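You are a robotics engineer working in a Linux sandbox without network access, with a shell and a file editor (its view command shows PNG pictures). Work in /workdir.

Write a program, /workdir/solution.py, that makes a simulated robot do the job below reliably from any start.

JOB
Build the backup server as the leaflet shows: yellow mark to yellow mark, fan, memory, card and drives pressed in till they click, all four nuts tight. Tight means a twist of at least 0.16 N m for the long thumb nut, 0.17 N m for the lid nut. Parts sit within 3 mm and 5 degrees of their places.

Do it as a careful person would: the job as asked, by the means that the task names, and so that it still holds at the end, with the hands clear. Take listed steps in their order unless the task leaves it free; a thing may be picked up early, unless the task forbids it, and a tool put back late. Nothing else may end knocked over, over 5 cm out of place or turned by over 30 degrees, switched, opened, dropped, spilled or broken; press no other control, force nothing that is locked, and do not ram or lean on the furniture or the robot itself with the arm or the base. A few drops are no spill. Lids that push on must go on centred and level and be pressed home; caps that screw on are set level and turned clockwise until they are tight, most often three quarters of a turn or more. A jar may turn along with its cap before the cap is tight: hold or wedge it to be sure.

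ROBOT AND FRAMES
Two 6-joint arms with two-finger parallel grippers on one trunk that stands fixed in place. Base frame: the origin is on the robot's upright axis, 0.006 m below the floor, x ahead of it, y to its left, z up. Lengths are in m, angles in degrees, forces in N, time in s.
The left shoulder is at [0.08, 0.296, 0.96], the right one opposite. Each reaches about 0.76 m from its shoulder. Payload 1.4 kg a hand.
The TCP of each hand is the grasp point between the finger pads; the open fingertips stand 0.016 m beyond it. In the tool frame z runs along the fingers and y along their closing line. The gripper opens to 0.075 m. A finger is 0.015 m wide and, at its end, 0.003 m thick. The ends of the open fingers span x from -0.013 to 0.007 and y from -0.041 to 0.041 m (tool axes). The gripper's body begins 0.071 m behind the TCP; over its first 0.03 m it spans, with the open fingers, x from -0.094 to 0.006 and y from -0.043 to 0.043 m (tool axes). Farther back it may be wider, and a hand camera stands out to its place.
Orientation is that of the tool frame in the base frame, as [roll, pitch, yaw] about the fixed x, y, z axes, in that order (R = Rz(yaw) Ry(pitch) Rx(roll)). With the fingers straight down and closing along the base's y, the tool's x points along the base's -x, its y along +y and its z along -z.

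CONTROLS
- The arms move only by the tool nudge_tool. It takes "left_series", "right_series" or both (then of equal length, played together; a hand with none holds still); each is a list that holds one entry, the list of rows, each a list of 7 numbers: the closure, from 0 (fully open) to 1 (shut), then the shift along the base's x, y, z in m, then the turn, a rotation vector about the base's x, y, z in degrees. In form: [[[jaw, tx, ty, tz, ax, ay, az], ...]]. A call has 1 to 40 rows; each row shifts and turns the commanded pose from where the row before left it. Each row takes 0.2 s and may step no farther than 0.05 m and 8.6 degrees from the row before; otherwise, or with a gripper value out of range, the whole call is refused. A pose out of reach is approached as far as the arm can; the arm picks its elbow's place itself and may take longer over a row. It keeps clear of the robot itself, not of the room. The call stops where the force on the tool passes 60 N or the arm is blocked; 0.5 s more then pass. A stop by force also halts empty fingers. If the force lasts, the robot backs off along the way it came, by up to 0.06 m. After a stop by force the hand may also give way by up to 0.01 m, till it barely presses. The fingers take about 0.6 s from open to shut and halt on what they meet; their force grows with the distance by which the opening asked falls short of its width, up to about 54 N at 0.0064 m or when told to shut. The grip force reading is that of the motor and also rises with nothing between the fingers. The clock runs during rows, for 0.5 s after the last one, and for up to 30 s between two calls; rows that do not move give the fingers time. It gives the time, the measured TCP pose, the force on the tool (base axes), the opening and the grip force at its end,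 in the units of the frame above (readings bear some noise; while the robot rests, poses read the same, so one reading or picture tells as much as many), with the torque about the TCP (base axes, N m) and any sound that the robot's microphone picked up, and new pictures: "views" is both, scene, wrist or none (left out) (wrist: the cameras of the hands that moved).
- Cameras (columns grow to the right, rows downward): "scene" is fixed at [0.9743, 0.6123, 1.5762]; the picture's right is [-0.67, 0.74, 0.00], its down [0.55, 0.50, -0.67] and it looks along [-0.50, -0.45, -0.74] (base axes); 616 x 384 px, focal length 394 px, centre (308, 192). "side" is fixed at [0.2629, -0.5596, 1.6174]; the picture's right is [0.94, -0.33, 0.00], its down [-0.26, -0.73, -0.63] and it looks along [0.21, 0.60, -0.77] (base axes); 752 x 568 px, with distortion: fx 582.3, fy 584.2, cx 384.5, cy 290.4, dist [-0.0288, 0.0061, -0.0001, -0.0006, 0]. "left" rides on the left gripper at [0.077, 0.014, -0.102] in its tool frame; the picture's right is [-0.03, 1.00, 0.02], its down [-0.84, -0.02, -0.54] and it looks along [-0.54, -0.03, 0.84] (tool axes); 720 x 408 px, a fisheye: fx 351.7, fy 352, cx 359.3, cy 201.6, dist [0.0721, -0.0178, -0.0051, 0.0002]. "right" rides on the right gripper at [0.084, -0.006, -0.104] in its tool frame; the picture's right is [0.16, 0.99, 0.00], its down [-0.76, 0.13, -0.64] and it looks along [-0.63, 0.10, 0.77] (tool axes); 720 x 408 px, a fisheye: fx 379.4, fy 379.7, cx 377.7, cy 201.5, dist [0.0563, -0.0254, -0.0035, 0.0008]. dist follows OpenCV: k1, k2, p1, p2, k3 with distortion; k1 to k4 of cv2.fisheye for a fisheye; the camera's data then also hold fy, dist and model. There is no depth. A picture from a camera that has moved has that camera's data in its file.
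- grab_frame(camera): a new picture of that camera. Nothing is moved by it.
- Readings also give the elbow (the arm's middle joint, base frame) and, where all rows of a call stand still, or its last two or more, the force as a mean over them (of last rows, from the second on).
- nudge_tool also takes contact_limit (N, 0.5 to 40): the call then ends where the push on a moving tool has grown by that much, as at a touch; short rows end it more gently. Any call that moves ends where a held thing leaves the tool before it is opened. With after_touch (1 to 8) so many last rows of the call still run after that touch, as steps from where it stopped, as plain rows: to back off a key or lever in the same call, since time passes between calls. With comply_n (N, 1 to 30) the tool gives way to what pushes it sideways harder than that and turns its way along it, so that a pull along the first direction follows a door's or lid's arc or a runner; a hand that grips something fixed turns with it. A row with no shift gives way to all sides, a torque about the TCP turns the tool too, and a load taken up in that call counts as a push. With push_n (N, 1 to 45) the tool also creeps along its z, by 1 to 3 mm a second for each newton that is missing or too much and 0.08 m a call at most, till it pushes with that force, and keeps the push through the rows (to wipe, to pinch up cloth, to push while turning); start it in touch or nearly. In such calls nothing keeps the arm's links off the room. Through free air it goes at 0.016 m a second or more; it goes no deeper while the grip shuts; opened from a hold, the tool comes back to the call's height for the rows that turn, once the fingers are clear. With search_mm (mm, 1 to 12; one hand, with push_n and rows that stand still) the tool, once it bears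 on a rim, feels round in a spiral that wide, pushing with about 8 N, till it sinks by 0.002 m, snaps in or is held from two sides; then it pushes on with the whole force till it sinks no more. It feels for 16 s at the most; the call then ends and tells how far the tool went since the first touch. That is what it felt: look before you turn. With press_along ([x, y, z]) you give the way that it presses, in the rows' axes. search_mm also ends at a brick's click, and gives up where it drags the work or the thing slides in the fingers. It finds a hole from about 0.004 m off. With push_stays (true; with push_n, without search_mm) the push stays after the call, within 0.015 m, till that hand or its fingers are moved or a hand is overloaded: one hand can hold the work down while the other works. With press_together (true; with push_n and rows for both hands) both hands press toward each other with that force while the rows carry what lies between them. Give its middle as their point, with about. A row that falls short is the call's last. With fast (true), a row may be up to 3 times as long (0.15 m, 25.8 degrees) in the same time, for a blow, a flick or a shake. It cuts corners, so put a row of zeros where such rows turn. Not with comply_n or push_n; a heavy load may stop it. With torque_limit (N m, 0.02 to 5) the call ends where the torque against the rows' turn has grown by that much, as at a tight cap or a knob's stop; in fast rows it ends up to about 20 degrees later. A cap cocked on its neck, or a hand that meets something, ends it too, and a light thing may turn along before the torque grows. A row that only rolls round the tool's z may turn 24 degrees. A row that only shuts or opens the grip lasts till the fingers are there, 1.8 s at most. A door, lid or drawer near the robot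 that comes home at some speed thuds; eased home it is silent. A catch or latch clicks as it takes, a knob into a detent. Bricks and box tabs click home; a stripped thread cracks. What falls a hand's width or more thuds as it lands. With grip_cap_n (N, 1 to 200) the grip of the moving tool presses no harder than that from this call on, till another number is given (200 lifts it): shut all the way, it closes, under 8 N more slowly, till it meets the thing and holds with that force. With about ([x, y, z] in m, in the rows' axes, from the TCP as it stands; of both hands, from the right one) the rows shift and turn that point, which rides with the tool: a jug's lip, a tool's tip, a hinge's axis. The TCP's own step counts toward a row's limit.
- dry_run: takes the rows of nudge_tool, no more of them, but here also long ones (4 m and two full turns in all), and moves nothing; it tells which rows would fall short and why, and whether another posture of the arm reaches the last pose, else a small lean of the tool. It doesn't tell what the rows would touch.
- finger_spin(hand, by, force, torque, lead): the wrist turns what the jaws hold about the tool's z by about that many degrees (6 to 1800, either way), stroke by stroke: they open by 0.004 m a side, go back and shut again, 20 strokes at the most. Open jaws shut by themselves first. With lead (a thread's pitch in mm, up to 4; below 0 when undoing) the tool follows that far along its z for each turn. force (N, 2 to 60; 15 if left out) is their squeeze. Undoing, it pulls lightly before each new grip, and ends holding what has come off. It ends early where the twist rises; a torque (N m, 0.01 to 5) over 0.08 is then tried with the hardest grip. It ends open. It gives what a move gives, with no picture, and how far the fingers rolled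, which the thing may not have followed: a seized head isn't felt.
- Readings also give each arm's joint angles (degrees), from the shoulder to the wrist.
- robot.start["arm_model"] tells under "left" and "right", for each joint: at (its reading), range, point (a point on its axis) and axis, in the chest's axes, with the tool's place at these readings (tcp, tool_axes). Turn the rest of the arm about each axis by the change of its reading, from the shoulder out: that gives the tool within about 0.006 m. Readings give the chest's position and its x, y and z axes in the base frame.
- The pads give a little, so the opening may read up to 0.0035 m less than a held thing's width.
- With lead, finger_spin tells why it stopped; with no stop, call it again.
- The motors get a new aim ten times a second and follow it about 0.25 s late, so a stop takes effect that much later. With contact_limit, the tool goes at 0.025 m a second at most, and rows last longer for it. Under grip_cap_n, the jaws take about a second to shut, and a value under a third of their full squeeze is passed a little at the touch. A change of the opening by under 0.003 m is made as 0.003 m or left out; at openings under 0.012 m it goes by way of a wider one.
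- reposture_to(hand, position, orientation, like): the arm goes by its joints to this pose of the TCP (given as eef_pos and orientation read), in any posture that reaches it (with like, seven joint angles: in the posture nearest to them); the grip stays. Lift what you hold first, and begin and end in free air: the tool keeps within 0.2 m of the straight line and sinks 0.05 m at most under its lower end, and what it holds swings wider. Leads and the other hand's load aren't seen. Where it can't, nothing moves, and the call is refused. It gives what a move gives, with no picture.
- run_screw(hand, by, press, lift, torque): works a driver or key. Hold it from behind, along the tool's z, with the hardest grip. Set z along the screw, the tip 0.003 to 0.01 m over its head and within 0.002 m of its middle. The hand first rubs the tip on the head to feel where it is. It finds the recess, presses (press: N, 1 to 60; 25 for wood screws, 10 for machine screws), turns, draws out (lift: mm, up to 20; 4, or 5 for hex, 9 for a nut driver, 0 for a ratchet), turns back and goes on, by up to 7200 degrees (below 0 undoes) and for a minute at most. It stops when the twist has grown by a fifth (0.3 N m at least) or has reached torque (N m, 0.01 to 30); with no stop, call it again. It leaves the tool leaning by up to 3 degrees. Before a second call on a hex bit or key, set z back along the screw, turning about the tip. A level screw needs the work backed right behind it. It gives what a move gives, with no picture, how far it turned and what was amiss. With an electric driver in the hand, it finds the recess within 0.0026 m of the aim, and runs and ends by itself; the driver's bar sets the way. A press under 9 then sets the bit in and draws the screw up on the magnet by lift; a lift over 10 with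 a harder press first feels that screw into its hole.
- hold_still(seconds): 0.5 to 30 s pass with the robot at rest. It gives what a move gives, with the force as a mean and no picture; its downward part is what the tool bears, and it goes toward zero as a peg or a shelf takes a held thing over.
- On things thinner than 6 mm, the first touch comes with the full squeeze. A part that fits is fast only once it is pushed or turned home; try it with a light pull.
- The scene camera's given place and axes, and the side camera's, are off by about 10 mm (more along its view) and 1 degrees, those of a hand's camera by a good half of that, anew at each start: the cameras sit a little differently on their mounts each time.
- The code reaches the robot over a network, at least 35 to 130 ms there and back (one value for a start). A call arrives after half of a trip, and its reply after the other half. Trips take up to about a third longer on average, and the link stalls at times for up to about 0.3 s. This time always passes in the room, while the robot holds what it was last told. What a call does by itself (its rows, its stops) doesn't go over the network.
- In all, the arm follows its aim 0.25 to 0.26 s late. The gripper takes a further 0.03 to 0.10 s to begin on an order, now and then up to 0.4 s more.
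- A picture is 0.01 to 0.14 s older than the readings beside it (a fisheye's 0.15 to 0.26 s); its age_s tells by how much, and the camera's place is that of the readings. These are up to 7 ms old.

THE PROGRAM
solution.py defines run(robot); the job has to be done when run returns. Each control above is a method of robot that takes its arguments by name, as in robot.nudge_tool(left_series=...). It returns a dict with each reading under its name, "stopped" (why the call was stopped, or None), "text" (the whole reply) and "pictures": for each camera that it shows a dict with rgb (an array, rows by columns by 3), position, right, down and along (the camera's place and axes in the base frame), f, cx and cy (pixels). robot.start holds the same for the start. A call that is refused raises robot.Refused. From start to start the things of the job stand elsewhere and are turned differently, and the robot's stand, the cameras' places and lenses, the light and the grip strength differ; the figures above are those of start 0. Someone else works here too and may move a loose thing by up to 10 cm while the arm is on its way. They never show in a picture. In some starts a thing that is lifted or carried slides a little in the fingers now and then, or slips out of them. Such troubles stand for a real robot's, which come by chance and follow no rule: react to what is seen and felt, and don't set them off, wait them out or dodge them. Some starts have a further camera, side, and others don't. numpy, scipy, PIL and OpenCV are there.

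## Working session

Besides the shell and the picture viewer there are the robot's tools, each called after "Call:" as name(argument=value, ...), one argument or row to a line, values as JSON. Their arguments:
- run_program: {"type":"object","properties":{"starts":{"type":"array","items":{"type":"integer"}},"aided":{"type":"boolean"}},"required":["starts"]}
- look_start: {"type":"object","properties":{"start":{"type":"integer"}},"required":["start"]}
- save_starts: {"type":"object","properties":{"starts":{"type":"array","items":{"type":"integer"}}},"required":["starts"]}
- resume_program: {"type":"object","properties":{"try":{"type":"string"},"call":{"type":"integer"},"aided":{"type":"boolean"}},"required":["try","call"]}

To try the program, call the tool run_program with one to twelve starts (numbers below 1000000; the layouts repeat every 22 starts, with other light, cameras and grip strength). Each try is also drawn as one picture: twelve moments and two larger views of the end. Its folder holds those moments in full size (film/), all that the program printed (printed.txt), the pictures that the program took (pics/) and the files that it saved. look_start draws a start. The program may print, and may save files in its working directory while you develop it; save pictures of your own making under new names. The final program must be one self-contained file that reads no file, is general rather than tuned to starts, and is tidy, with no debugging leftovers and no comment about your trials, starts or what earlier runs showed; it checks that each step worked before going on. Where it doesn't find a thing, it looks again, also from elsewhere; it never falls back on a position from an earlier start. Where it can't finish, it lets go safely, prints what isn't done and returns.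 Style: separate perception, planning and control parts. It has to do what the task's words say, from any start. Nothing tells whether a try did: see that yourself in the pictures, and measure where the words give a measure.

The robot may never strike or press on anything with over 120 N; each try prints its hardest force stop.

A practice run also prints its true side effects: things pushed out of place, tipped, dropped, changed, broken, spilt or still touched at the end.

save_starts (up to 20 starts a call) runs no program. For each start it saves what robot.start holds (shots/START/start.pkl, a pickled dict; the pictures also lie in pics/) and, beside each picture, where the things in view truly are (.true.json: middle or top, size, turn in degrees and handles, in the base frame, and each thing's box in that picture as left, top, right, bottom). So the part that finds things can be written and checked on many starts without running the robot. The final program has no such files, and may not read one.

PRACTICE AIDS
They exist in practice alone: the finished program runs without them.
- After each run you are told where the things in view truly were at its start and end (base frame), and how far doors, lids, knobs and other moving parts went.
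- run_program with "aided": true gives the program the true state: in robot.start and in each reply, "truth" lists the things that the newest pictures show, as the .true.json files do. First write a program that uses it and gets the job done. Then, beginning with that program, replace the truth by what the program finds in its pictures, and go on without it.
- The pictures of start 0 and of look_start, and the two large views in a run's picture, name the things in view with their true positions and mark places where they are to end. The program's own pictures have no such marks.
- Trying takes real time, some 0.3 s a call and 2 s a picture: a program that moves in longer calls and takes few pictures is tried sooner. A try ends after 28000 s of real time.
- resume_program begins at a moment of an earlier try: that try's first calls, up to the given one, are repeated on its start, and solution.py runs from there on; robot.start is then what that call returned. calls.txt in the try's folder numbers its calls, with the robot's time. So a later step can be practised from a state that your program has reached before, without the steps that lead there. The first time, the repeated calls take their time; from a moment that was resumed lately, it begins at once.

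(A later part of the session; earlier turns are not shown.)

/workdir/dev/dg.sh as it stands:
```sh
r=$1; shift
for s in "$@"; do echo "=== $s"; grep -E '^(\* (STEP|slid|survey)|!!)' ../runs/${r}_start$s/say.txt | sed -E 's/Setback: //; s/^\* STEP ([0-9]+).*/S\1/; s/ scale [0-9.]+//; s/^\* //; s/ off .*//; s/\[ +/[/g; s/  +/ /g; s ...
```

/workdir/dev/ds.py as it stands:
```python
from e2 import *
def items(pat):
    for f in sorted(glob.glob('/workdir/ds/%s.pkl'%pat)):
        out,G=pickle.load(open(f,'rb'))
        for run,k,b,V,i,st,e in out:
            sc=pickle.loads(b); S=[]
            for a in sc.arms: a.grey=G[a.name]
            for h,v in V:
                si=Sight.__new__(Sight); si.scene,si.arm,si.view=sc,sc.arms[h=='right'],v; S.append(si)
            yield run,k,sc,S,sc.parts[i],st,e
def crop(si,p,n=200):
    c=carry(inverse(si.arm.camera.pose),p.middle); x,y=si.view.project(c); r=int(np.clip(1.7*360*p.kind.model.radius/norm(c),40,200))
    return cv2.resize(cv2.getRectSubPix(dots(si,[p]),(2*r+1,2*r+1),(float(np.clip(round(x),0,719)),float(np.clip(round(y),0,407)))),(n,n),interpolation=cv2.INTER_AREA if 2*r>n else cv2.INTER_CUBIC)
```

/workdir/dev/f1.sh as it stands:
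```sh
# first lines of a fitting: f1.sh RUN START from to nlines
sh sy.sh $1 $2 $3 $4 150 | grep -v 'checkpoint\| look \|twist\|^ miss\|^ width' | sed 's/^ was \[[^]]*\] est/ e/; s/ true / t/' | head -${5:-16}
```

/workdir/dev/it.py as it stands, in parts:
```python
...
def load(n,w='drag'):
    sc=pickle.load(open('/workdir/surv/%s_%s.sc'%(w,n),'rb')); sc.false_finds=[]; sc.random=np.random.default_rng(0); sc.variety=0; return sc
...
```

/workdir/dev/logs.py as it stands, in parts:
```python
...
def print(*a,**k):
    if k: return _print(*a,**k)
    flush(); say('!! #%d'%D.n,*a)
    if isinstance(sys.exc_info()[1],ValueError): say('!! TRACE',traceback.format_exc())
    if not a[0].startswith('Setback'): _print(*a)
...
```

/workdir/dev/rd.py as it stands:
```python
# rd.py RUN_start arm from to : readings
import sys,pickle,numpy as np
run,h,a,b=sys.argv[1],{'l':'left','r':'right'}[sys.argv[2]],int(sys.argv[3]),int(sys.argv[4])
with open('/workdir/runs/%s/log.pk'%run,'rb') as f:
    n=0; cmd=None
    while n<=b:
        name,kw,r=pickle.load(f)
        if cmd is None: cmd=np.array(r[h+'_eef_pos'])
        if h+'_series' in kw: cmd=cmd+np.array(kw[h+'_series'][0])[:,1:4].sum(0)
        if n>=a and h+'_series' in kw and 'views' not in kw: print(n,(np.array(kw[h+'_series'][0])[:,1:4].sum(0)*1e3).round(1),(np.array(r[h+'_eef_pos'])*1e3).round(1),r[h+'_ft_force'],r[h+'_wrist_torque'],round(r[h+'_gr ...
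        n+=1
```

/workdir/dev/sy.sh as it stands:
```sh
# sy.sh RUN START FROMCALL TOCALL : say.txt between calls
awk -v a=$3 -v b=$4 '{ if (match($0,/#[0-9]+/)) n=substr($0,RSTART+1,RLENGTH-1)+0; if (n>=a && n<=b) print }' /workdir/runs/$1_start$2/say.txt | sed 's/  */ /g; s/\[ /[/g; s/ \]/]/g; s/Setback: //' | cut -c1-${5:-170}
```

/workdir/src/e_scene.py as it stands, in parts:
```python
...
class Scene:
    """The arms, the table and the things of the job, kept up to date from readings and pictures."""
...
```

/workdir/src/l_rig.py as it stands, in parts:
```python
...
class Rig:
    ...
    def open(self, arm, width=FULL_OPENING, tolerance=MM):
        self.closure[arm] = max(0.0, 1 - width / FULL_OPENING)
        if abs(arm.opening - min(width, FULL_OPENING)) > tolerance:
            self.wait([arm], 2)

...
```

Call:
run_program(
  starts=[164,165,166,169,170,171],
  aided=true,
)

```text
start 164: the program ran to its end; ended at 2440 s after 1510 calls; force stops 0; side effects: none; picture: runs/023_start164/film.png
truly, at the start (base frame, m): server frame middle [0.525, 0.059, 0.805], turned 24.0 degrees; processor middle [0.427, -0.144, 0.768], turned -6.0 degrees; heat sink middle [0.4, -0.249, 0.77], turned 50.0 degrees; server lid middle [0.561, 0.344, 0.772], turned -178.0 degrees; long thumb nut middle [0.524, -0.31, 0.766], turned 84.0 degrees; long thumb nut middle [0.566, -0.297, 0.766], turned 85.0 degrees; processor fan middle [0.608, -0.374, 0.757], turned -2.0 degrees; memory module middle [0.493, -0.187, 0.774], turned -91.0 degrees; memory module middle [0.534, -0.188, 0.774], turned -91.0 degrees; network card middle [0.576, -0.187, 0.786], turned 179.0 degrees; backup drive middle [0.619, -0.189, 0.793], turned -1.0 degrees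; backup drive middle [0.661, -0.19, 0.793], turned -1.0 degrees; lid nut middle [0.336, 0.146, 0.758], turned 72.0 degrees; lid nut middle [0.393, 0.371, 0.766], turned 21.0 degrees
truly, at the end (base frame, m): server frame middle [0.503, 0.064, 0.805], turned 33.0 degrees; heat sink middle [0.486, 0.054, 0.785], turned 34.0 degrees; server lid middle [0.503, 0.064, 0.862], turned -147.0 degrees; long thumb nut middle [0.448, 0.029, 0.798], turned 179.0 degrees; processor fan middle [0.487, 0.054, 0.801], turned 34.0 degrees; memory module middle [0.519, 0.002, 0.781], turned 33.0 degrees; memory module middle [0.453, 0.104, 0.781], turned 33.0 degrees; network card middle [0.414, 0.007, 0.792], turned 33.0 degrees; backup drive middle [0.564, 0.104, 0.797], turned 33.0 degrees; backup drive middle [0.59, 0.12, 0.797], turned 33.0 degrees; lid nut middle [0.449, -0.077, 0.859], turned -26.0 degrees; lid nut middle [0.557, 0.206, 0.859], turned -157.0 degrees; lid board middle [0.537, 0.344, 0.753], turned -88.0 degrees
truly, parts that move: door lever turns from 0 (shut) to 40 (open) degrees: -0 at the start, -0 to -0 on the way, -0 at the end
The server is built.

start 165: the program ran to its end; ended at 1842 s after 1161 calls; force stops 0; side effects: none; picture: runs/023_start165/film.png
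truly, at the start (base frame, m): server frame middle [0.539, -0.005, 0.801], turned -84.0 degrees; processor middle [0.417, -0.193, 0.766], turned -7.0 degrees; heat sink middle [0.557, -0.435, 0.76], turned 180.0 degrees; server lid middle [0.559, 0.246, 0.771], turned -173.0 degrees; long thumb nut middle [0.458, -0.366, 0.776], turned -62.0 degrees; long thumb nut middle [0.542, -0.348, 0.776], turned -150.0 degrees; processor fan middle [0.41, -0.434, 0.756], turned -93.0 degrees; memory module middle [0.477, -0.238, 0.772], turned -93.0 degrees; memory module middle [0.515, -0.24, 0.772], turned -93.0 degrees; network card middle [0.553, -0.241, 0.782], turned 177.0 degrees; backup drive middle [0.593, -0.245, 0.789], turned -3.0 degrees; backup drive middle [0.633, -0.247, 0.789], turned -3.0 degrees; lid nut middle [0.357, 0.135, 0.757], turned 153.0 degrees; lid nut middle [0.365, 0.268, 0.757], turned -61.0 degrees; lid board middle [0.546, 0.259, 0.752], turned -82.0 degrees; server parts board middle [0.514, -0.273, 0.762], turned -93.0 degrees
truly, at the end (base frame, m): server frame middle [0.407, -0.017, 0.801], turned -90.0 degrees; heat sink middle [0.407, 0.001, 0.781], turned -89.0 degrees; server lid middle [0.407, -0.017, 0.854], turned 90.0 degrees; processor fan middle [0.407, 0.001, 0.797], turned 1.0 degrees; memory module middle [0.464, 0.002, 0.778], turned -90.0 degrees; memory module middle [0.35, 0.002, 0.778], turned -90.0 degrees; network card middle [0.407, 0.079, 0.788], turned -90.0 degrees; backup drive middle [0.408, -0.085, 0.793], turned -90.0 degrees; backup drive middle [0.408, -0.114, 0.793], turned 90.0 degrees; lid nut middle [0.491, -0.131, 0.851], turned -180.0 degrees; lid nut middle [0.324, 0.097, 0.851], turned -26.0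 degrees; server parts board middle [0.506, -0.274, 0.762], turned -94.0 degrees; door lever middle [0.109, 0.776, 1.029], turned to -0.0 degrees (shut 0.0, open 40.0); lid board middle [0.546, 0.259, 0.752], turned -82.0 degrees
truly, parts that move: door lever turns from 0 (shut) to 40 (open) degrees: -0 at the start, -0 to -0 on the way, -0 at the end
The server is built.

start 166: the program ran to its end; ended at 1953 s after 1147 calls; force stops 0; side effects: none; picture: runs/023_start166/film.png
truly, at the start (base frame, m): server frame middle [0.427, 0.16, 0.792], turned 169.0 degrees; processor middle [0.317, -0.071, 0.755], turned 160.0 degrees; heat sink middle [0.302, -0.233, 0.757], turned 69.0 degrees; server lid middle [0.482, 0.429, 0.76], turned 164.0 degrees; long thumb nut middle [0.404, -0.216, 0.766], turned -107.0 degrees; long thumb nut middle [0.479, -0.204, 0.766], turned -121.0 degrees; processor fan middle [0.406, -0.255, 0.752], turned 156.0 degrees; memory module middle [0.389, -0.108, 0.761], turned -80.0 degrees; memory module middle [0.429, -0.102, 0.761], turned -80.0 degrees; network card middle [0.469, -0.094, 0.772], turned -170.0 degrees; backup drive middle [0.511, -0.088, 0.78], turned 10.0 degrees; backup drive middle [0.553, -0.08, 0.78], turned 10.0 degrees; lid nut middle [0.308, 0.558, 0.747], turned 75.0 degrees; lid nut middle [0.264, 0.159, 0.745], turned 80.0 degrees; lid board middle [0.459, 0.436, 0.741], turned -106.0 degrees; server parts board middle [0.436, -0.136, 0.75], turned -80.0 degrees
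truly, at the end (base frame, m): server frame middle [0.398, 0.094, 0.792], turned -173.0 degrees; processor middle [0.418, 0.097, 0.757], turned -173.0 degrees; heat sink middle [0.417, 0.096, 0.771], turned 8.0 degrees; server lid middle [0.399, 0.094, 0.848], turned -173.0 degrees; long thumb nut middle [0.374, 0.091, 0.783], turned 158.0 degrees; long thumb nut middle [0.461, 0.102, 0.784], turned -37.0 degrees; processor fan middle [0.417, 0.096, 0.787], turned 98.0 degrees; memory module middle [0.426, 0.036, 0.767], turned -172.0 degrees; memory module middle [0.41, 0.156, 0.768], turned -173.0 degrees; network card middle [0.5, 0.107, 0.778], turned -172.0 degrees; backup drive middle [0.326, 0.084, 0.784], turned 8.0 degrees; backup drive middle [0.296, 0.081, 0.784], turned 8.0 degrees; lid nut middle [0.506, 0.197, 0.844], turned -148.0 degrees; lid nut middle [0.29, -0.009, 0.844], turned 131.0 degrees; lid board middle [0.459, 0.436, 0.741], turned -106.0 degrees; server parts board middle [0.425, -0.137, 0.75], turned -79.0 degrees
The server is built.

start 169: the program ran to its end; ended at 2010 s after 1177 calls; force stops 0; side effects: none; picture: runs/023_start169/film.png
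truly, at the start (base frame, m): server frame middle [0.533, 0.004, 0.797], turned -84.0 degrees; processor middle [0.4, -0.238, 0.762], turned -153.0 degrees; heat sink middle [0.353, -0.378, 0.763], turned 172.0 degrees; server lid middle [0.494, 0.282, 0.768], turned -169.0 degrees; long thumb nut middle [0.462, -0.373, 0.772], turned -149.0 degrees; long thumb nut middle [0.542, -0.378, 0.772], turned -95.0 degrees; processor fan middle [0.519, -0.448, 0.756], turned -134.0 degrees; memory module middle [0.466, -0.28, 0.768], turned -86.0 degrees; memory module middle [0.504, -0.277, 0.768], turned -86.0 degrees; network card middle [0.542, -0.273, 0.779], turned -176.0 degrees; backup drive middle [0.583, -0.271, 0.786], turned 4.0 degrees; backup drive middle [0.639, -0.244, 0.786], turned 4.0 degrees; lid nut middle [0.342, 0.081, 0.753], turned 162.0 degrees; lid nut middle [0.318, 0.31, 0.762], turned -98.0 degrees; lid board middle [0.464, 0.271, 0.749], turned -82.0 degrees; server parts board middle [0.507, -0.31, 0.758], turned -86.0 degrees
truly, at the end (base frame, m): server frame middle [0.388, -0.013, 0.797], turned -84.0 degrees; processor middle [0.386, 0.007, 0.764], turned -84.0 degrees; heat sink middle [0.387, 0.006, 0.778], turned -84.0 degrees; server lid middle [0.387, -0.013, 0.851], turned 96.0 degrees; long thumb nut middle [0.39, -0.036, 0.789], turned -129.0 degrees; long thumb nut middle [0.381, 0.048, 0.79], turned 119.0 degrees; processor fan middle [0.387, 0.006, 0.793], turned 6.0 degrees; memory module middle [0.443, 0.012, 0.774], turned -84.0 degrees; memory module middle [0.329, 0.0, 0.774], turned -84.0 degrees; network card middle [0.378, 0.084, 0.784], turned -84.0 degrees; backup drive middle [0.395, -0.081, 0.79], turned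 -84.0 degrees; backup drive middle [0.661, -0.251, 0.754], turned 3.0 degrees; lid nut middle [0.483, -0.118, 0.847], turned 7.0 degrees; lid nut middle [0.292, 0.093, 0.847], turned 108.0 degrees; lid board middle [0.464, 0.271, 0.749], turned -82.0 degrees; server parts board middle [0.496, -0.311, 0.758], turned -87.0 degrees
truly, parts that move: door lever turns from 0 (shut) to 40 (open) degrees: -0 at the start, -0 to -0 on the way, -0 at the end
Not done: backup drive.

start 170: the program ran to its end; ended at 2290 s after 1267 calls; force stops 0; side effects: sv top0 was dropped, not set down; picture: runs/023_start170/film.png
truly, at the start (base frame, m): server frame middle [0.574, 0.027, 0.801], turned 9.0 degrees; processor middle [0.406, -0.177, 0.763], turned -169.0 degrees; heat sink middle [0.363, -0.112, 0.763], turned -98.0 degrees; server lid middle [0.602, 0.301, 0.768], turned -168.0 degrees; long thumb nut middle [0.443, -0.366, 0.774], turned -4.0 degrees; long thumb nut middle [0.542, -0.334, 0.774], turned 179.0 degrees; processor fan middle [0.363, -0.364, 0.76], turned 168.0 degrees; memory module middle [0.473, -0.229, 0.769], turned -94.0 degrees; memory module middle [0.512, -0.232, 0.77], turned -93.0 degrees; network card middle [0.545, -0.251, 0.762], turned -146.0 degrees; backup drive middle [0.598, -0.237, 0.789], turned -4.0 degrees; backup drive middle [0.641, -0.24, 0.789], turned -4.0 degrees; lid nut middle [0.394, 0.104, 0.753], turned -108.0 degrees; lid nut middle [0.369, 0.041, 0.753], turned 164.0 degrees; server parts board middle [0.511, -0.268, 0.759], turned -94.0 degrees
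truly, at the end (base frame, m): server frame middle [0.447, 0.008, 0.801], turned 82.0 degrees; processor middle [0.444, -0.013, 0.765], turned 82.0 degrees; heat sink middle [0.444, -0.012, 0.78], turned -98.0 degrees; server lid middle [0.448, 0.008, 0.859], turned 82.0 degrees; long thumb nut middle [0.438, -0.057, 0.793], turned -177.0 degrees; long thumb nut middle [0.451, 0.033, 0.793], turned 122.0 degrees; processor fan middle [0.444, -0.012, 0.797], turned -98.0 degrees; memory module middle [0.383, -0.004, 0.776], turned 82.0 degrees; memory module middle [0.506, -0.021, 0.776], turned 82.0 degrees; network card middle [0.432, -0.097, 0.787], turned 82.0 degrees; backup drive middle [0.458, 0.082, 0.793], turned -98.0 degrees; backup drive middle [0.462, 0.113, 0.793], turned -98.0 degrees; lid nut middle [0.161, 0.059, 0.055], turned -42.0 degrees; lid nut middle [0.375, 0.144, 0.856], turned -162.0 degrees; server parts board middle [0.511, -0.271, 0.759], turned -94.0 degrees; lid board middle [0.596, 0.303, 0.748], turned -85.0 degrees
truly, parts that move: door lever turns from 0 (shut) to 40 (open) degrees: -0 at the start, -0 to -0 on the way, -0 at the end
Not done: lid nut.

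start 171: the program ran to its end; ended at 2133 s after 1082 calls; force stops 0; side effects: sv nut0 on the floor; sv top0 on the floor; picture: runs/023_start171/film.png
truly, at the start (base frame, m): server frame middle [0.602, -0.07, 0.803], turned -86.0 degrees; processor middle [0.379, -0.307, 0.766], turned 21.0 degrees; heat sink middle [0.368, -0.392, 0.768], turned 139.0 degrees; server lid middle [0.58, 0.237, 0.771], turned -165.0 degrees; long thumb nut middle [0.483, -0.453, 0.764], turned 14.0 degrees; long thumb nut middle [0.535, -0.447, 0.764], turned 36.0 degrees; processor fan middle [0.681, -0.455, 0.759], turned -108.0 degrees; memory module middle [0.454, -0.35, 0.772], turned -86.0 degrees; memory module middle [0.494, -0.347, 0.772], turned -86.0 degrees; network card middle [0.533, -0.343, 0.783], turned -176.0 degrees; backup drive middle [0.576, -0.341, 0.791], turned 4.0 degrees; backup drive middle [0.619, -0.338, 0.791], turned 4.0 degrees; lid nut middle [0.402, 0.23, 0.764], turned -165.0 degrees; lid nut middle [0.368, -0.084, 0.756], turned -82.0 degrees; server parts board middle [0.496, -0.383, 0.761], turned -86.0 degrees; lid board middle [0.557, 0.219, 0.751], turned -74.0 degrees
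truly, at the end (base frame, m): server frame middle [0.443, -0.109, 0.803], turned -93.0 degrees; processor middle [0.444, -0.088, 0.768], turned -93.0 degrees; heat sink middle [0.444, -0.09, 0.783], turned -92.0 degrees; server lid middle [0.443, -0.109, 0.86], turned 87.0 degrees; long thumb nut middle [0.606, -0.342, 0.016], turned 64.0 degrees; long thumb nut middle [0.442, -0.133, 0.795], turned 115.0 degrees; processor fan middle [0.444, -0.09, 0.799], turned -92.0 degrees; memory module middle [0.505, -0.092, 0.778], turned -93.0 degrees; memory module middle [0.383, -0.086, 0.778], turned -93.0 degrees; network card middle [0.448, -0.004, 0.789], turned -93.0 degrees; backup drive middle [0.44, -0.182, 0.795], turned 87.0 degrees; backup drive middle [0.438, -0.213, 0.795], turned -93.0 degrees; lid nut middle [0.251, 0.609, 0.016], turned -144.0 degrees; lid nut middle [0.527, -0.235, 0.857], turned 48.0 degrees; door lever middle [0.17, 0.677, 1.028], turned to -0.0 degrees (shut 0.0, open 40.0); server parts board middle [0.495, -0.382, 0.761], turned -87.0 degrees
truly, parts that move: door lever turns from 0 (shut) to 40 (open) degrees: -0 at the start, -0 to -0 on the way, -0 at the end
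Not done: long thumb nut, lid nut.
```

```bash
cd /workdir/dev && sh dg.sh 023 164 165 166 169 170 171
```

```text
=== 164
survey #16;slid #47 frame [0.53 0.08 26.27] [0.49 0.06 20.27];S0;S1;S2;S3;S4;slid #666 board [0.55 -0.2 -88.73] [0.51 -0.24 -82.73];S5;S6;S7;slid #882 board [0.51 -0.24 -82.29] [0.55 -0.2 -88.73];slid #939 frame [0.49 0.06 21.77] [0.52 0.09 -32.23];slid #968 frame [0.52 0.09 -29.29] [0.48 0.08 -65.29];slid #1000 frame [0.48 0.08 -64.41] [0.44 0.05 -88.41];slid #1020 board [0.55 -0.2 -89.1 ] [0.43 -0.27 -89.1 ];S8;S9;S5;S6;S7;slid #1133 board [0.42 -0.26 -90.4 ] [0.55 -0.2 -88.73];slid #1161 frame [0.44 0.05 -87.32] [0.5 0.08 -45.32];slid #1192 frame [0.5 0.08 -45.55] [0.5 0.08 -3.55];slid #1219 frame [0.5 0.09 -3.58] [0.5 0.09 38.42];S10;S11;!! #1259 lid nut is no longer where it was.;survey #1279;S12;!! #1510 The server is built.;
=== 165
survey #16;slid #74 frame [0.53 -0. -83.5 ] [0.4 -0.01 -89.5 ];S0;S1;S2;S3;S4;S5;S6;S7;slid #771 board [0.5 -0.27 -92.91] [0.44 -0.28 -92.91];S8;S9;S5;S6;S7;slid #893 board [0.44 -0.28 -92.82] [0.5 -0.27 -92.91];S10;S11;S12;!! #1161 The server is built.;
=== 166
survey #16 nut:(4, 1, 85);slid #72 frame [0.42 0.16 168.55] [0.39 0.09 -173.45];S0;S1;S2;S3;S4;S5;S6;!! #702 memory module does not go into its slot.;S7;S8;!! STUCK 0 18;!! REGRIP #822;S9;S5;S6;S7;S10;S11;!! #944 lid nut has been moved.;S12;!! #1147 The server is built.;
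=== 169
survey #16;!! #19 lid nut is no longer where it was.;survey #39;slid #96 frame [0.53 0.02 -82.32] [0.38 -0. -82.32];S0;S1;S2;S3;S4;S5;S6;S7;!! STUCK 0 15;!! REGRIP #730;slid #786 board [0.5 -0.3 -83.98] [0.42 -0.31 -83.98];S8;S9;!! #845 backup drive is no longer where it was.;survey #865;!! #865 backup drive cannot be drawn within reach.;survey #883;!! #883 backup drive cannot be drawn within reach.;!! #883 backup drive cannot be drawn within reach.;S5;S6;S7;slid #909 board [0.43 -0.31 -83.63] [0.5 -0.3 -83.98];S10;S11;S12;!! #1177 Not done: backup drive.;
=== 170
survey #16;slid #116 frame [0.58 0.02 8.29] [0.59 0.01 44.29];slid #149 frame [0.6 0. 40.3] [0.46 0. 82.3 ];S0;S1;S2;S3;S4;S5;S6;S7;slid #883 board [0.52 -0.28 -95.35] [0.44 -0.27 -95.35];S8;S9;S5;S6;S7;slid #1001 board [0.44 -0.27 -95.06] [0.52 -0.28 -95.35];S10;S11;!! #1052 stopped in row 16 (left hand): held thing left tool.;survey #1072 nut:None;S12;survey #1193 nut:None;!! #1193 no lid nut was within reach.;survey #1211 nut:None;!! #1211 no lid nut was within reach.;survey #1229 nut:None;survey #1247 nut:None;!! #1247 no lid nut was within reach.;survey #1265 nut:None;!! #1265 no lid nut was within reach.;!! #1267 Not done: lid nut.;
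=== 171
survey #16 fan:None;survey #34;slid #88 frame [0.59 -0.06 -85.23] [0.43 -0.1 -91.23];S0;S1;S2;!! #222 right arm is hindered by robot itself.;!! #225 long thumb nut is no longer where it was.;survey #245 nut:None;survey #263 nut:None;survey #309 nut:None;S3;survey #444 nut:None drive:None;!! #444 no long thumb nut was within reach.;survey #462 nut:None;!! #462 no long thumb nut was within reach.;survey #480 nut:None;survey #498 nut:None;!! #498 no long thumb nut was within reach.;survey #516 nut:None;!! #516 no long thumb nut was within reach.;S4;S5;S6;S7;slid #773 board [0.49 -0.38 -84.86] [0.43 -0.39 -84.86];S8;S9;S5;S6;S7;slid #895 board [0.44 -0.38 -84.16] [0.49 -0.38 -84.86];S10;S11;S12;!! #1071 left arm cannot reach that far.;!! #1074 left arm is hindered by robot itself.;!! #1075 lid nut cannot be put out of way.;!! #1077 right arm is hindered by robot itself.;!! #1082 Not done: long thumb nut, lid nut.;
```

```bash
cd /workdir/dev && sh f1.sh 023 170 1036 1054 30; echo; sh f1.sh 023 171 218 226 20; echo; sh f1.sh 023 171 1052 1082 40; grep -n 'thud' ../runs/023_start17[01]/say.txt | cut -c1-150
```

```text
* => lid est 0.9 -0.8 0.1 t[0.1 -1. 0.2 0. 0.] click False lean 0.0
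* STEP 11 lid nut
* pick #1039 nut l(lean 0 off 0 wedge 0) slant 1
 lift 0 30
 in hand [-0.2 -0.8 -1. 1. -0.3 -0.4]
 #1052 nudge_tool stopped in row 16 (left hand): the held thing left the tool; the commanded pose is now the measured one | heard: thud, thud
!! #1052 stopped in row 16 (left hand): the held thing left the tool.

 #219 nudge_tool None | heard: thud, thud, thud
* set down #221 [0.36 0.12 0.75] off [0. 12. -3.] (589, 2, 88)
* pick #221 nut r(lean 0 off 0 wedge 0) slant 2
 #222 nudge_tool None | right hand out of reach, approached as far as the arm can: row 22 (row 22: joint 4 at its end (1 is at the shoulder); short by
!! #222 the right arm is hindered by the robot itself.
* pick #223 nut r(lean 0 off 0 wedge 0) slant 2
!! #225 the long thumb nut is no longer where it was.

 lift 0 30
 in hand [0.1 0.4 -1.8 -3.2 2.4 0.3]
 vantage True el 22 d 0.29 apart 69 cpu 0.2
 e [-1.1 3.5 27.9 -1.1 -0.3 0.3] t[-0.3 3.1 27.9 1. 4.]
 e [1. -0.3 16.3 -0.3 -0.7 -0.2] t[1.8 -0.7 16.1 1. 4.]
 e [1.1 -0.3 16.3 -0.2 -1. -0.3] t[1.8 -0.7 16.1 1. 4.]
 e [1.4 2.5 16. 34.3 -8.8 -9.5] t[0.9 -0.8 11.2 1. 4.]
!! #1071 the left arm cannot reach that far.
 #1074 nudge_tool None | left hand out of reach, approached as far as the arm can: row 15 (row 15: the arm would meet the other arm; short by 0.015 m 
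!! #1074 the left arm is hindered by the robot itself.
!! #1075 the lid nut cannot be put out of the way.
 #1077 nudge_tool None | right hand out of reach, approached as far as the arm can: row 2 (row 2: the arm would meet the other arm; short by 0.012 m a
!! #1077 the right arm is hindered by the robot itself.
 #1079 nudge_tool None | right hand out of reach, approached as far as the arm can: row 1 (row 1: the arm would meet the other arm; short by 0.013 m a
 #1081 nudge_tool None | heard: thud, thud
 step return_board 
!! #1082 Not done: long thumb nut, lid nut.
../runs/023_start170/say.txt:559:   #1052 nudge_tool stopped in row 16 (left hand): the held thing left the tool; the commanded pose is now the measur
../runs/023_start171/say.txt:106:   #219 nudge_tool None | heard: thud, thud, thud
../runs/023_start171/say.txt:546:   #1081 nudge_tool None | heard: thud, thud
```

```bash
cd /workdir/dev && cat tp.py; python tp.py 023_start171 "long thumb nut" | head -20 | cut -c1-200; python tp.py 023_start169 "backup drive" | head -20| cut -c1-200
```

```text
# tp.py RUN_start name : true positions over time
import sys,pickle,numpy as np
seen=[]
with open('/workdir/runs/%s/log.pk'%sys.argv[1],'rb') as f:
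    n=0
    while 1:
        try: name,kw,r=pickle.load(f)
        except Exception: break
        for t in r.get('truth') or []:
            if t['name'].endswith(sys.argv[2]) and n>=int((sys.argv+[0])[3]) and all(np.linalg.norm(np.array(t['centre'])-s)>.008 for s in seen[-6:]): seen.append(np.array(t['centre'])); print('#%d'%n,t['centre'],t['tilt'],end='; ')
        n+=1
print()
#0 [0.483, -0.453, 0.764] 88; #0 [0.535, -0.447, 0.764] 88; #207 [0.481, -0.452, 0.791] 88; #209 [0.375, 0.105, 0.79] 1; #217 [0.378, 0.113, 0.819] 4; #218 [0.288, 0.144, 0.351] 15; #219 [0.606, -0.34
#0 [0.583, -0.271, 0.786] 0; #0 [0.639, -0.244, 0.786] 0; #625 [0.652, -0.249, 0.763] 64; #678 [0.575, -0.271, 0.786] 0; #679 [0.655, -0.249, 0.755] 83; #729 [0.576, -0.275, 0.796] 4; #777 [0.522, -0.
```

```bash
cd /workdir/dev && sh sy.sh 023 171 196 221 170 | grep -v checkpoint; python rd.py 023_start171 l 207 221; python rd.py 023_start171 r 207 221; cat q8.py | head -30
```

```text
 #196 look r:board 0.93/113 d1.7 r:nut 0.68/154 d2.8
 #200 look r:nut 0.83/151 d3.6
 miss [0. -0.2 0.3 0.2 0.2 0.]
 width 17.1/18.4 49.8
 lift 0 27
 #208 look r:nut 0.92/130 d3.1
 in hand [-0.8 -0.7 2.7 0.1 -0.5 -1.2]
 #210 look r:frame 0.86/258 d1.6 r:board 0.96/320 d0.9 r:lid 0.95/43 d0.3 MISS sink
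 #211 look r:nut 0.91/129 d0.6
 #212 nudge_tool None | right hand out of reach, approached as far as the arm can: row 1 (row 1: the arm would meet the robot's body; short by 0.005 m and 0.0 degrees)
 #213 nudge_tool None | right hand out of reach, approached as far as the arm can: row 1 (row 1: the arm would meet the robot's body; short by 0.007 m and 0.0 degrees)
 #214 nudge_tool None | right hand out of reach, approached as far as the arm can: row 1 (row 1: the arm would meet the robot's body; short by 0.007 m and 0.0 degrees)
 #215 nudge_tool None | right hand out of reach, approached as far as the arm can: row 8 (row 8: the arm would meet the robot's body; short by 0.003 m and 0.0 degrees)
 #216 nudge_tool None | right hand out of reach, approached as far as the arm can: row 8 (row 8: the arm would meet the robot's body; short by 0.003 m and 1.0 degrees)
 #219 nudge_tool None | heard: thud, thud, thud
 #221 look r:nut 0.73/55 d9.7
* set down #221 [0.36 0.12 0.75] off [0. 12. -3.] (589, 2, 88)
* pick #221 nut r(lean 0 off 0 wedge 0) slant 2
207 [ 0.9  0.8 36.3] [ 483.8 -473.1  800.9] [11.5, -5.7, -1.8] [0.04, -0.04, -0.04] 17.1
209 [-123.8  583.    10.5] [360.9 106.7 815.7] [-0.7, -2.2, 2.5] [-0.09, 0.04, 0.04] 17.1
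212 [ -1.3   2.7 -16.2] [360.8 106.8 812. ] [-0.5, -2.4, 3.0] [0.01, 0.01, 0.05] 17.1
213 [ -1.2   2.5 -12.5] [360.9 106.7 812.2] [0.0, -1.4, 1.2] [-0.05, 0.02, 0.0] 17.1
214 [ -1.3   2.6 -12.7] [360.9 106.7 812.2] [-1.1, -1.3, 1.0] [-0.02, 0.01, 0.01] 17.1
215 [ -1.4   2.6 -21.7] [360.8 106.6 811.7] [-0.6, -0.8, 2.1] [0.01, 0.05, 0.02] 17.1
216 [ -5.   -7.6 -19.5] [360.8 106.6 811.7] [-0.8, -1.4, 0.5] [-0.04, 0.0, 0.01] 17.1
217 [ 5.5  4.3 35.5] [364.4 112.8 844.7] [-1.2, -2.3, 2.7] [-0.09, 0.03, 0.04] 17.1
218 [0. 0. 0.] [365.7 111.9 844.9] [0.8, 1.8, -0.9] [-0.04, 0.0, 0.0] 35.0
219 [-30.3 -11.8  38.8] [336.7 101.3 884.3] [0.8, 1.2, -0.2] [-0.06, 0.04, 0.05] 35.0
220 [ -6.2  -7.8 -34.2] [329.7  94.5 856.4] [0.7, -2.1, -0.5] [0.07, 0.0, 0.03] 35.0
from ds import *
ims=[];L=[]
for a in sys.argv[2:]:
  s,n=a.split(':')
  for k,sc,S in looks('%s_start%s'%(sys.argv[1],s),int(n),int(n)):
    P=[a.load for a in sc.arms if a.load] or [min((p for p in sc.parts if p.found),key=lambda p:norm(p.middle-S[0].arm.tool.pose[:3,3]))]
    track(S,P[0],False)
    for si in S:
        c=carry(inverse(si.arm.camera.pose),P[0].middle); x,y=si.view.project(c); r=int(np.clip(1.5*360*P[0].kind.model.radius/norm(c),30,200))
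        ims.append(cv2.resize(cv2.getRectSubPix(dots(si,[]),(2*r+1,2*r+1),(float(x),float(y))),(200,200),interpolation=cv2.INTER_CUBIC)); L.append(a+si.arm.name[0])
mont(ims,6,labels=L,g=.6)
```

```bash
cd /workdir && sed -n '1,108p;130,222p' src/h_paths.py
```

```text
# =============================================================================
# Planning: room for the hands, and ways between poses
# =============================================================================

class Setback(Exception):
    """A step has not worked, or can't be done as things stand."""


class Lost(Setback):
    """The server is not where it was believed to be."""

    def __init__(self):
        super().__init__('the server frame has to be found anew')


NEAR = 0.025
TRUNK = box((-200, 125), 240, (0, 1050), ROOM)
LEFT_WALL = box((-200, 900), (680, 800), (0, 1500), ROOM)
OFF_LIMITS = Body(Model([TRUNK, LEFT_WALL], spacing=500), np.eye(4), 1.0)


@lru_cache(maxsize=None)
def hand_spheres(arm, opening, swelling=0.04):
    """Spheres (x, y, z, radius) that fill the hand at an opening in mm, swollen away from the fingertips."""
    edges = hand_model(arm.side, opening).points / MM
    tips = edges[:, 2] > -8
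    rows = [(*point, 0) for point in np.vstack([thinned(edges[tips], 5), thinned(edges[~tips], 12)])]
    filling = ((-5, 3, -5, 3), (-6, 5, -20, 5), (-22, 3, -20, 3), (-5, 9, -36, 8), (-22, 6, -36, 5),
               (-37, 7, -38, 6), (-4, 13, -54, 11), (-20, 13, -56, 9), (-3, 12, -71, 12), (-42, 12, -56, 10),
               (-38, 4, -21, 4), (-52, 7, -38, 7), (-64, 9, -50, 9), (-77, 12, -63, 11))
    rows += [(x, a * (y + opening / 2), z, radius) for (x, y, z, radius), a in pairs(filling, SIDES)]
    rows += [(x, y, -82, 12) for x, y in pairs(np.linspace(-85, -2, 6), np.linspace(-34, 34, 5))]
    rows += [(-44, 0, z, radius) for z, radius in ((-120, 48), (-165, 42), (-200, 42))]
    lens = carry(arm.camera.local, [(a * 0.012, 0, -0.014) for a in SIDES]) / MM
    rows += [(*point, 22) for point in lens] + [(x, 0, -120, 20) for x in (20, 50)]
    rows = np.array(rows) * MM
    rows[:, 3] += swelling * np.minimum(FINGER_REACH - rows[:, 2], 0.1)
    return rows


def placed(spheres, poses):
    """The spheres carried to each of the poses."""
    result = np.empty((len(poses),) + spheres.shape, np.float32)
    result[..., :3], result[..., 3] = carry(poses, spheres[:, :3]), spheres[:, 3]
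    return result


def skin_spheres(thing, pose=np.eye(4)):
    return np.pad(carry(pose, thing.kind.model.skin * thing.scale), ((0, 0), (0, 1)))


def arm_spheres(arm, angles, opening, loaded=True):
    """Spheres that fill the forearm and the hand with its load, for each row of angles."""
    poses, joints = arm.linkage.truly(angles)
    elbow, wrist, flange = joints[2:5, 0]
    links = np.stack([*np.linspace(elbow, wrist, 6), (wrist + flange) / 2, flange - 0.07 * joints[4, 1]], 1)
    spheres = [hand_spheres(arm, round(opening / MM))] + ([skin_spheres(arm.load, arm.load.local)] if arm.load and loaded else [])
    return np.hstack([placed(np.vstack(spheres), poses), np.insert(links, 3, [0.045] * 6 + [0.058, 0.042], axis=2)])


def taken_by(arm):
    return arm_spheres(arm, arm.linkage.angles[None], arm.opening)[0]


def gaps(spheres, bodies):
    """For each row of spheres its least gap to the bodies, up to NEAR."""
    flat = spheres.reshape(-1, 4)
    result = np.full(len(flat), NEAR)
    bottoms = flat[:, 2] - flat[:, 3]
    for model, pose, scale in bodies:
        corners = carry(pose, model.corners * scale)
        low, high = corners.min(0) - NEAR, corners.max(0) + NEAR
        near = np.flatnonzero(bottoms < high[2])
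        x, y, _, radii = flat[near].T
        near = near[(x + radii > low[0]) & (x - radii < high[0]) & (y + radii > low[1]) & (y - radii < high[1])]
        if len(near):
            radii = flat[near, 3]
            apart = model.distance(carry(inverse(pose), flat[near, :3]) / scale, (NEAR + radii.max()) / scale)
            result[near] = np.minimum(result[near], apart * scale - radii)
    return result.reshape(spheres.shape[:2]).min(1)


def sphere_gaps(rows, others):
    """For each row of spheres its least gap to those of the other arm, up to NEAR; thick parts count as thicker."""
    def close_to(spheres, group):
        low, high = (group[:, :3] - group[:, 3:]).min(0), (group[:, :3] + group[:, 3:]).max(0)
        return spheres[(np.maximum(low - spheres[:, :3], spheres[:, :3] - high) < spheres[:, 3:] + NEAR).all(1)]

    result, others = np.full(len(rows), NEAR), others * (1, 1, 1, 1.35)
    for index, row in enumerate(rows * (1, 1, 1, 1.35)):
        mine, theirs = close_to(row, others)[:, None], close_to(others, row)
        result[index] = (norm(mine[..., :3] - theirs[:, :3]) - mine[..., 3] - theirs[:, 3]).min(initial=NEAR)
    return result


def hand_gaps(arm, poses, openings, bodies, swelling=0.04):
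    """The least gap between the hand and the bodies at each pose, with its opening."""
    openings = np.broadcast_to(np.round(np.minimum(openings, FULL_OPENING) / MM).astype(int), len(poses))
    result = np.zeros(len(poses))
    for opening in np.unique(openings):
        chosen = np.flatnonzero(openings == opening)
        for batch in np.array_split(chosen, 1 + len(chosen) // 400):
            result[batch] = gaps(placed(hand_spheres(arm, opening, swelling), poses[batch]), bodies)
    return result


def raised(arm, pose, height, reserve=1.0):
    """The pose that much higher, tilted or drawn in as little as the arm needs to get there."""
    away = outward(arm, pose[:3, 3])
    choices = sorted(pairs((0, 6, -6, 12, -12, 20, -20, 35), (0, 0.015, 0.04, 0.09)), key=lambda c: abs(c[0]) + 400 * c[1])
    for tilt, pull in choices:
        result = shift(*Z * height - away * pull) @ turned_about(pose, pose[:3, 3], np.cross(away, Z), tilt)
        if np.isfinite(strain(arm, result, reserve)):
            return result
    return pose


def joint_line(arm, start, end, stride):
    """Angles from start (left out) to end, in steps that move the hand by about the stride."""
    steps = steps_through(arm.linkage.forward(np.linspace(start, end, 7))[0])
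    count = int(6 * max(norm(steps[:, :3]).max(), 0.2 * norm(steps[:, 3:]).max()) / stride) + 1
    return np.linspace(start, end, count + 1)[1:]


def route(scene, arm, goal, opening):
    """Joint angles to pass through, so that the tool comes to the goal without touching anything."""
    if not np.isfinite(strain(arm, goal, 0)):
        raise Setback(f'the {arm.name} arm cannot reach that far')
    neighbour, opening = taken_by(scene.other(arm)), max(opening, arm.opening)
    bodies = scene.bodies(without=[arm.load]) + [OFF_LIMITS]
    heights = 0.03, 0.06, 0.1, 0.15, 0.21
    sides = [[end] + [raised(arm, end, height) for height in heights] for end in (arm.linkage.pose, goal)]
    stops = arm.linkage.angles_for(np.array(sides[0] + sides[1]))
    first, last = 0, len(sides[0])
    stops[first] = arm.linkage.angles
    drawn_in = (stops[first] + stops[last]) / 2
    drawn_in[1:4] = arm.linkage.angles_for(polar_pose(arm, 0, 0.28, 0.98))[1:4]
    stops = np.vstack([stops, drawn_in])
    places = arm.linkage.truly(stops)[0][:, :3, 3]

    def room(angles):
        spheres = arm_spheres(arm, angles, opening)
        return np.minimum(gaps(spheres, bodies), sphere_gaps(spheres, neighbour))

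    at_ends = room(stops[[first, last]])

    @lru_cache(maxsize=None)
    def shortfall(a, b):
        if a == b:
            return 0.0
        angles = joint_line(arm, stops[a], stops[b], 0.018)
        from_ends = norm(arm.linkage.truly(angles)[0][:, None, :3, 3] - places[[first, last]])
        return (np.minimum(0.02, (at_ends + 0.2 * from_ends).min(1) - 2 * MM) - room(angles)).max()

    ways = [(first, a, via, b, last) for a, b in pairs(range(last), range(last, 2 * last)) for via in (a, 2 * last)]
    ways.sort(key=lambda way: scene.varied(10 * norm(np.diff(places[list(way)], axis=0)).sum()))
    for allowance in 0, 0.005, 0.011:
        for way in ways:
            if all(shortfall(way[k], way[k + 1]) <= allowance for k in (0, 3, 1, 2)):
                return stops[list(dict.fromkeys(way))]
    raise Setback(f'the {arm.name} arm finds no free way')


def outposts(thing):
    """A few points just outside a thing's corners."""
    model = thing.kind.model
    corners = thinned(model.corners, model.radius / 2) * thing.scale
    return carry(shift(z=2 * MM) @ thing.pose, corners + 2 * MM * unit(corners - model.middle * Z) * (1, 1, 0))


def vantages(scene, arm, points, facing):
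    """Tool poses, best first, from which the arm's camera sees the points and the server.

    It had best look along the facing line, if there is one, and from another side than the other camera."""
    other, middle = scene.other(arm), points.mean(0)
    bearings = turn(Z, range(0, 360, 20))[:, None] @ turn(Y, (112, 125, 140, 155)) @ turn(Z, -90)
    eyes = (shift(*middle) @ bearings.reshape(-1, 1, 4, 4) @ [shift(z=-d) for d in (0.2, 0.245, 0.285, 0.33, 0.4, 0.48)]).reshape(-1, 4, 4)
    cameras = eyes[:, None] @ (turn(Z, range(0, 360, 30))[:, None] @ turn(X, (-20, -11, -2))).reshape(-1, 4, 4)
    bodies, to_cameras = scene.bodies(without=[arm.load]), inverse(cameras)

    def seen(point):
        blockers = [body._replace(pose=shift(*-point) @ body.pose) for body in bodies + [other.body()]]
        right, down, _ = np.moveaxis(unit(carry(to_cameras, [point])[..., 0, :]), -1, 0)
        above_fingers = (down > -0.48) & (down < 0.05) & (abs(right) < 0.72)
        return above_fingers & np.isinf(cast(blockers, unit(eyes[:, :3, 3] - point))[0])[:, None]

    shares = [np.mean([seen(point) for point in group], 0) for group in (points, np.vstack(list(map(outposts, scene.landmarks()))))]
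    alike = eyes[:, :3, 2] @ unit(middle - other.camera.pose[:3, 3])
    costs = 2 * np.square(alike) - 4 * abs(eyes[:, :3, 2] @ facing) + 1.5 * (eyes[:, 2, 2] < -0.8)
    costs = scene.varied(costs + 15 * norm(eyes[:, :3, 3] - middle))[:, None]
    tools = cameras.reshape(-1, 4, 4) @ inverse(arm.camera.local)
    costs = (costs - 2 * np.log(shares[0] + 0.05) - 1.5 * np.log(shares[1] + 0.05)).ravel() + 0.3 * strain(arm, tools, 1)
    neighbour = taken_by(other) + (0, 0, -0.02, 0.02)
    order = np.argsort(costs)[:np.isfinite(costs).sum()]
    for batch in np.array_split(order, 1 + len(order) // 40):
        spheres = arm_spheres(arm, arm.linkage.angles_for(tools[batch]), FULL_OPENING)
        for index in np.flatnonzero(gaps(spheres, bodies + [OFF_LIMITS]) > 0.02):
            if sphere_gaps(spheres[index][None], neighbour)[0] > 0.02:
                yield tools[batch[index]]
```

```bash
cd /workdir/dev && cat > bd.py <<'EOF'
import sys,glob,pickle,re,numpy as np
out=[];ok=[]
for p in sorted(glob.glob('/workdir/runs/0[12]*/log.pk')):
  with open(p,'rb') as f:
    n=0
    while 1:
        try: name,kw,r=pickle.load(f)
        except Exception: break
        t=r.get('text','') if isinstance(r,dict) else ''
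        m=re.search(r"(\w+) hand out of reach.*?would meet the (robot's body|other arm)",t)
        if isinstance(r,dict) and 'left_joint angles' in r:
            rec=(p.split('/')[-2],n,r['left_joint angles'],r['right_joint angles'],r['left_grip_width'],r['right_grip_width'])
            if m: out.append((m[1],m[2])+rec)
            else: ok.append(rec)
        n+=1
pickle.dump((out,ok),open('/tmp/bd.pk','wb')); print(len(out),len(ok))
EOF
ls ../runs/*/log.pk | wc -l; time python bd.py
```

```text
73
186 77256
real	0m31.456s
user	0m6.260s
sys	0m4.773s
```

```bash
cd /workdir/dev && cat > bd2.py <<'EOF'
from e2 import *
import pickle
out,ok=pickle.load(open('/tmp/bd.pk','rb'))
st=pickle.load(open(sorted(glob.glob('/workdir/shots/*/start.pkl'))[0],'rb'))
sc=Scene(st); A={a.name:a for a in sc.arms}
print([l for l in open('/workdir/src/d_belief.py') if 'joint angles' in l])
def ang(r): return np.delete(np.array(r),2)
seen=[]
for h,what,run,n,l,r,wl,wr in out:
    if 'body' not in what: continue
    a=np.array(l if h=='left' else r)
    if any(h==k and abs(a-b).max()<6 for k,b in seen): continue
    seen.append((h,a)); print(run[:3],run[9:],n,h[0],a)
print(st.keys())
EOF
python bd2.py | cut -c1-200; sed -n '/^class Arm/,/^class /p' ../src/d_belief.py | head -70
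```

```text
[]
016 45 922 r [-28.5  -2.3   0.  151.2  35.1  90.1  60.7]
016 45 928 r [-28.5  -0.4   0.  153.5  28.9  95.   60.9]
016 45 931 r [ -7.5 -14.5   0.  136.1  60.1  93.7  -8.4]
016 78 37 r [ 73.   55.3   0.   55.9  66.  105.3 -86. ]
016 78 61 r [ 67.3  67.3   0.   37.8  76.3 100.  -71.3]
017 87 1151 r [ 29.5  21.    0.  135.5  11.5  94.8  14.4]
018 100 813 l [-50.8  40.7   0.  140.1  41.9  34.2  38.1]
018 100 889 l [-46.5  43.3   0.  128.9  73.3  40.8   1.1]
018 88 927 l [-46.1  49.2   0.  130.3  68.4  37.8  15.4]
018 88 987 l [-39.9  40.4   0.  134.3  51.4  41.7  56. ]
018 88 988 l [-40.   35.    0.  134.8  57.5  40.8  55. ]
018 94 491 r [ 42.6  30.    0.  120.1  19.7  99.5  43.1]
019 131 1124 r [ 34.1  25.    0.  129.2  11.7  99.3  28.4]
020 145 517 r [ 17.3  19.4   0.  140.9   6.1  95.3  21. ]
020 145 661 r [ 46.2  36.4   0.  104.2  19.8 107.7  37.2]
020 145 706 r [ 46.3  35.5   0.  107.6  12.4 110.3  35.1]
020 145 726 r [ 46.6  35.3   0.  110.2   6.  112.6  33.2]
022 162 806 l [-40.7  45.5   0.  139.4  52.7  18.3  27.6]
023 171 212 r [ 63.2  47.8   0.  127.7 -74.  123.4  10.5]
dict_keys(['stopped', 'text', 't', 'left_eef_pos', 'left_orientation', 'left_ft_force', 'left_wrist_torque', 'left_grip_width', 'left_gripper_force', 'left_joint angles', 'left_elbow', 'right_eef_pos'
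class Arm:
    """One arm: its linkage, the tool with its play, and the camera on it."""

    PLAY = np.array([0.11, 0.07, 0.07, 0.12, 0.14, 0.14])

    def __init__(self, belief, name, start):
        self.belief, self.name = belief, name
        self.side = 1 if name == 'left' else -1
        self.linkage = Linkage(belief, self.side)
        self.tool = Node(belief, self.linkage, np.eye(4), doubt(0, 0))
        picture, camera = start['pictures'][name], np.eye(4)
        u, _, v = np.linalg.svd(np.array([picture['right'], picture['down'], picture['along']]).T)
        camera[:3, :3], camera[:3, 3] = u @ v, picture['position']
        mount = inverse(read_pose(start, name)) @ camera
        self.camera = Node(belief, self.tool, mount, step_axes(mount) @ doubt((4, 4, 8), 0.5) @ step_axes(mount).T)
        self.reading, self.load, self.grey = np.eye(4), None, np.zeros(3, np.float32)
        self.read(start)

    def read(self, reply):
        """Takes new readings. The farther the arm has gone, the less is left known of its play."""
        reading = read_pose(reply, self.name)
        step = step_between(self.reading, reading)
        self.reading, self.opening = reading, reply[self.name + '_grip_width']
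        self.force, self.torque = np.array(reply[self.name + '_ft_force']), np.array(reply[self.name + '_wrist_torque'])
        self.linkage.read(self.linkage.backward(reading))
        travel = norm(step[:3]) + 0.15 * norm(step[3:])
        kept = np.exp(-travel / 0.06)
        twists = step_axes(self.linkage.pose).T @ self.linkage.twists(reading[:3, 3]) * self.PLAY
        fresh = (1 - kept ** 2) * (twists @ twists.T + doubt(0.4, 0)) + min(1, travel / MM) * doubt(0.25, 0.1)
        self.belief.restate(self.tool.slots, kept * np.eye(len(self.belief))[self.tool.slots], fresh)
        self.tool.local = stepped(np.eye(4), kept * step_between(np.eye(4), self.tool.local))

    def slip(self, share):
        """The doubt of the load's pose after a share of a usual slip between the pads; a round one may also skew."""
        about_pads, skew = swung(self.load.local[:3, 3] - PADS), 4 if self.load.kind.round else 0.6
        return share ** 2 * about_pads @ doubt((3, 0.3, 3), (skew, 5, skew)) @ about_pads.T

    def body(self):
        return Body(hand_model(self.side, round(self.opening / MM)), self.tool.pose, 1.0)


class Thing(Node):
```

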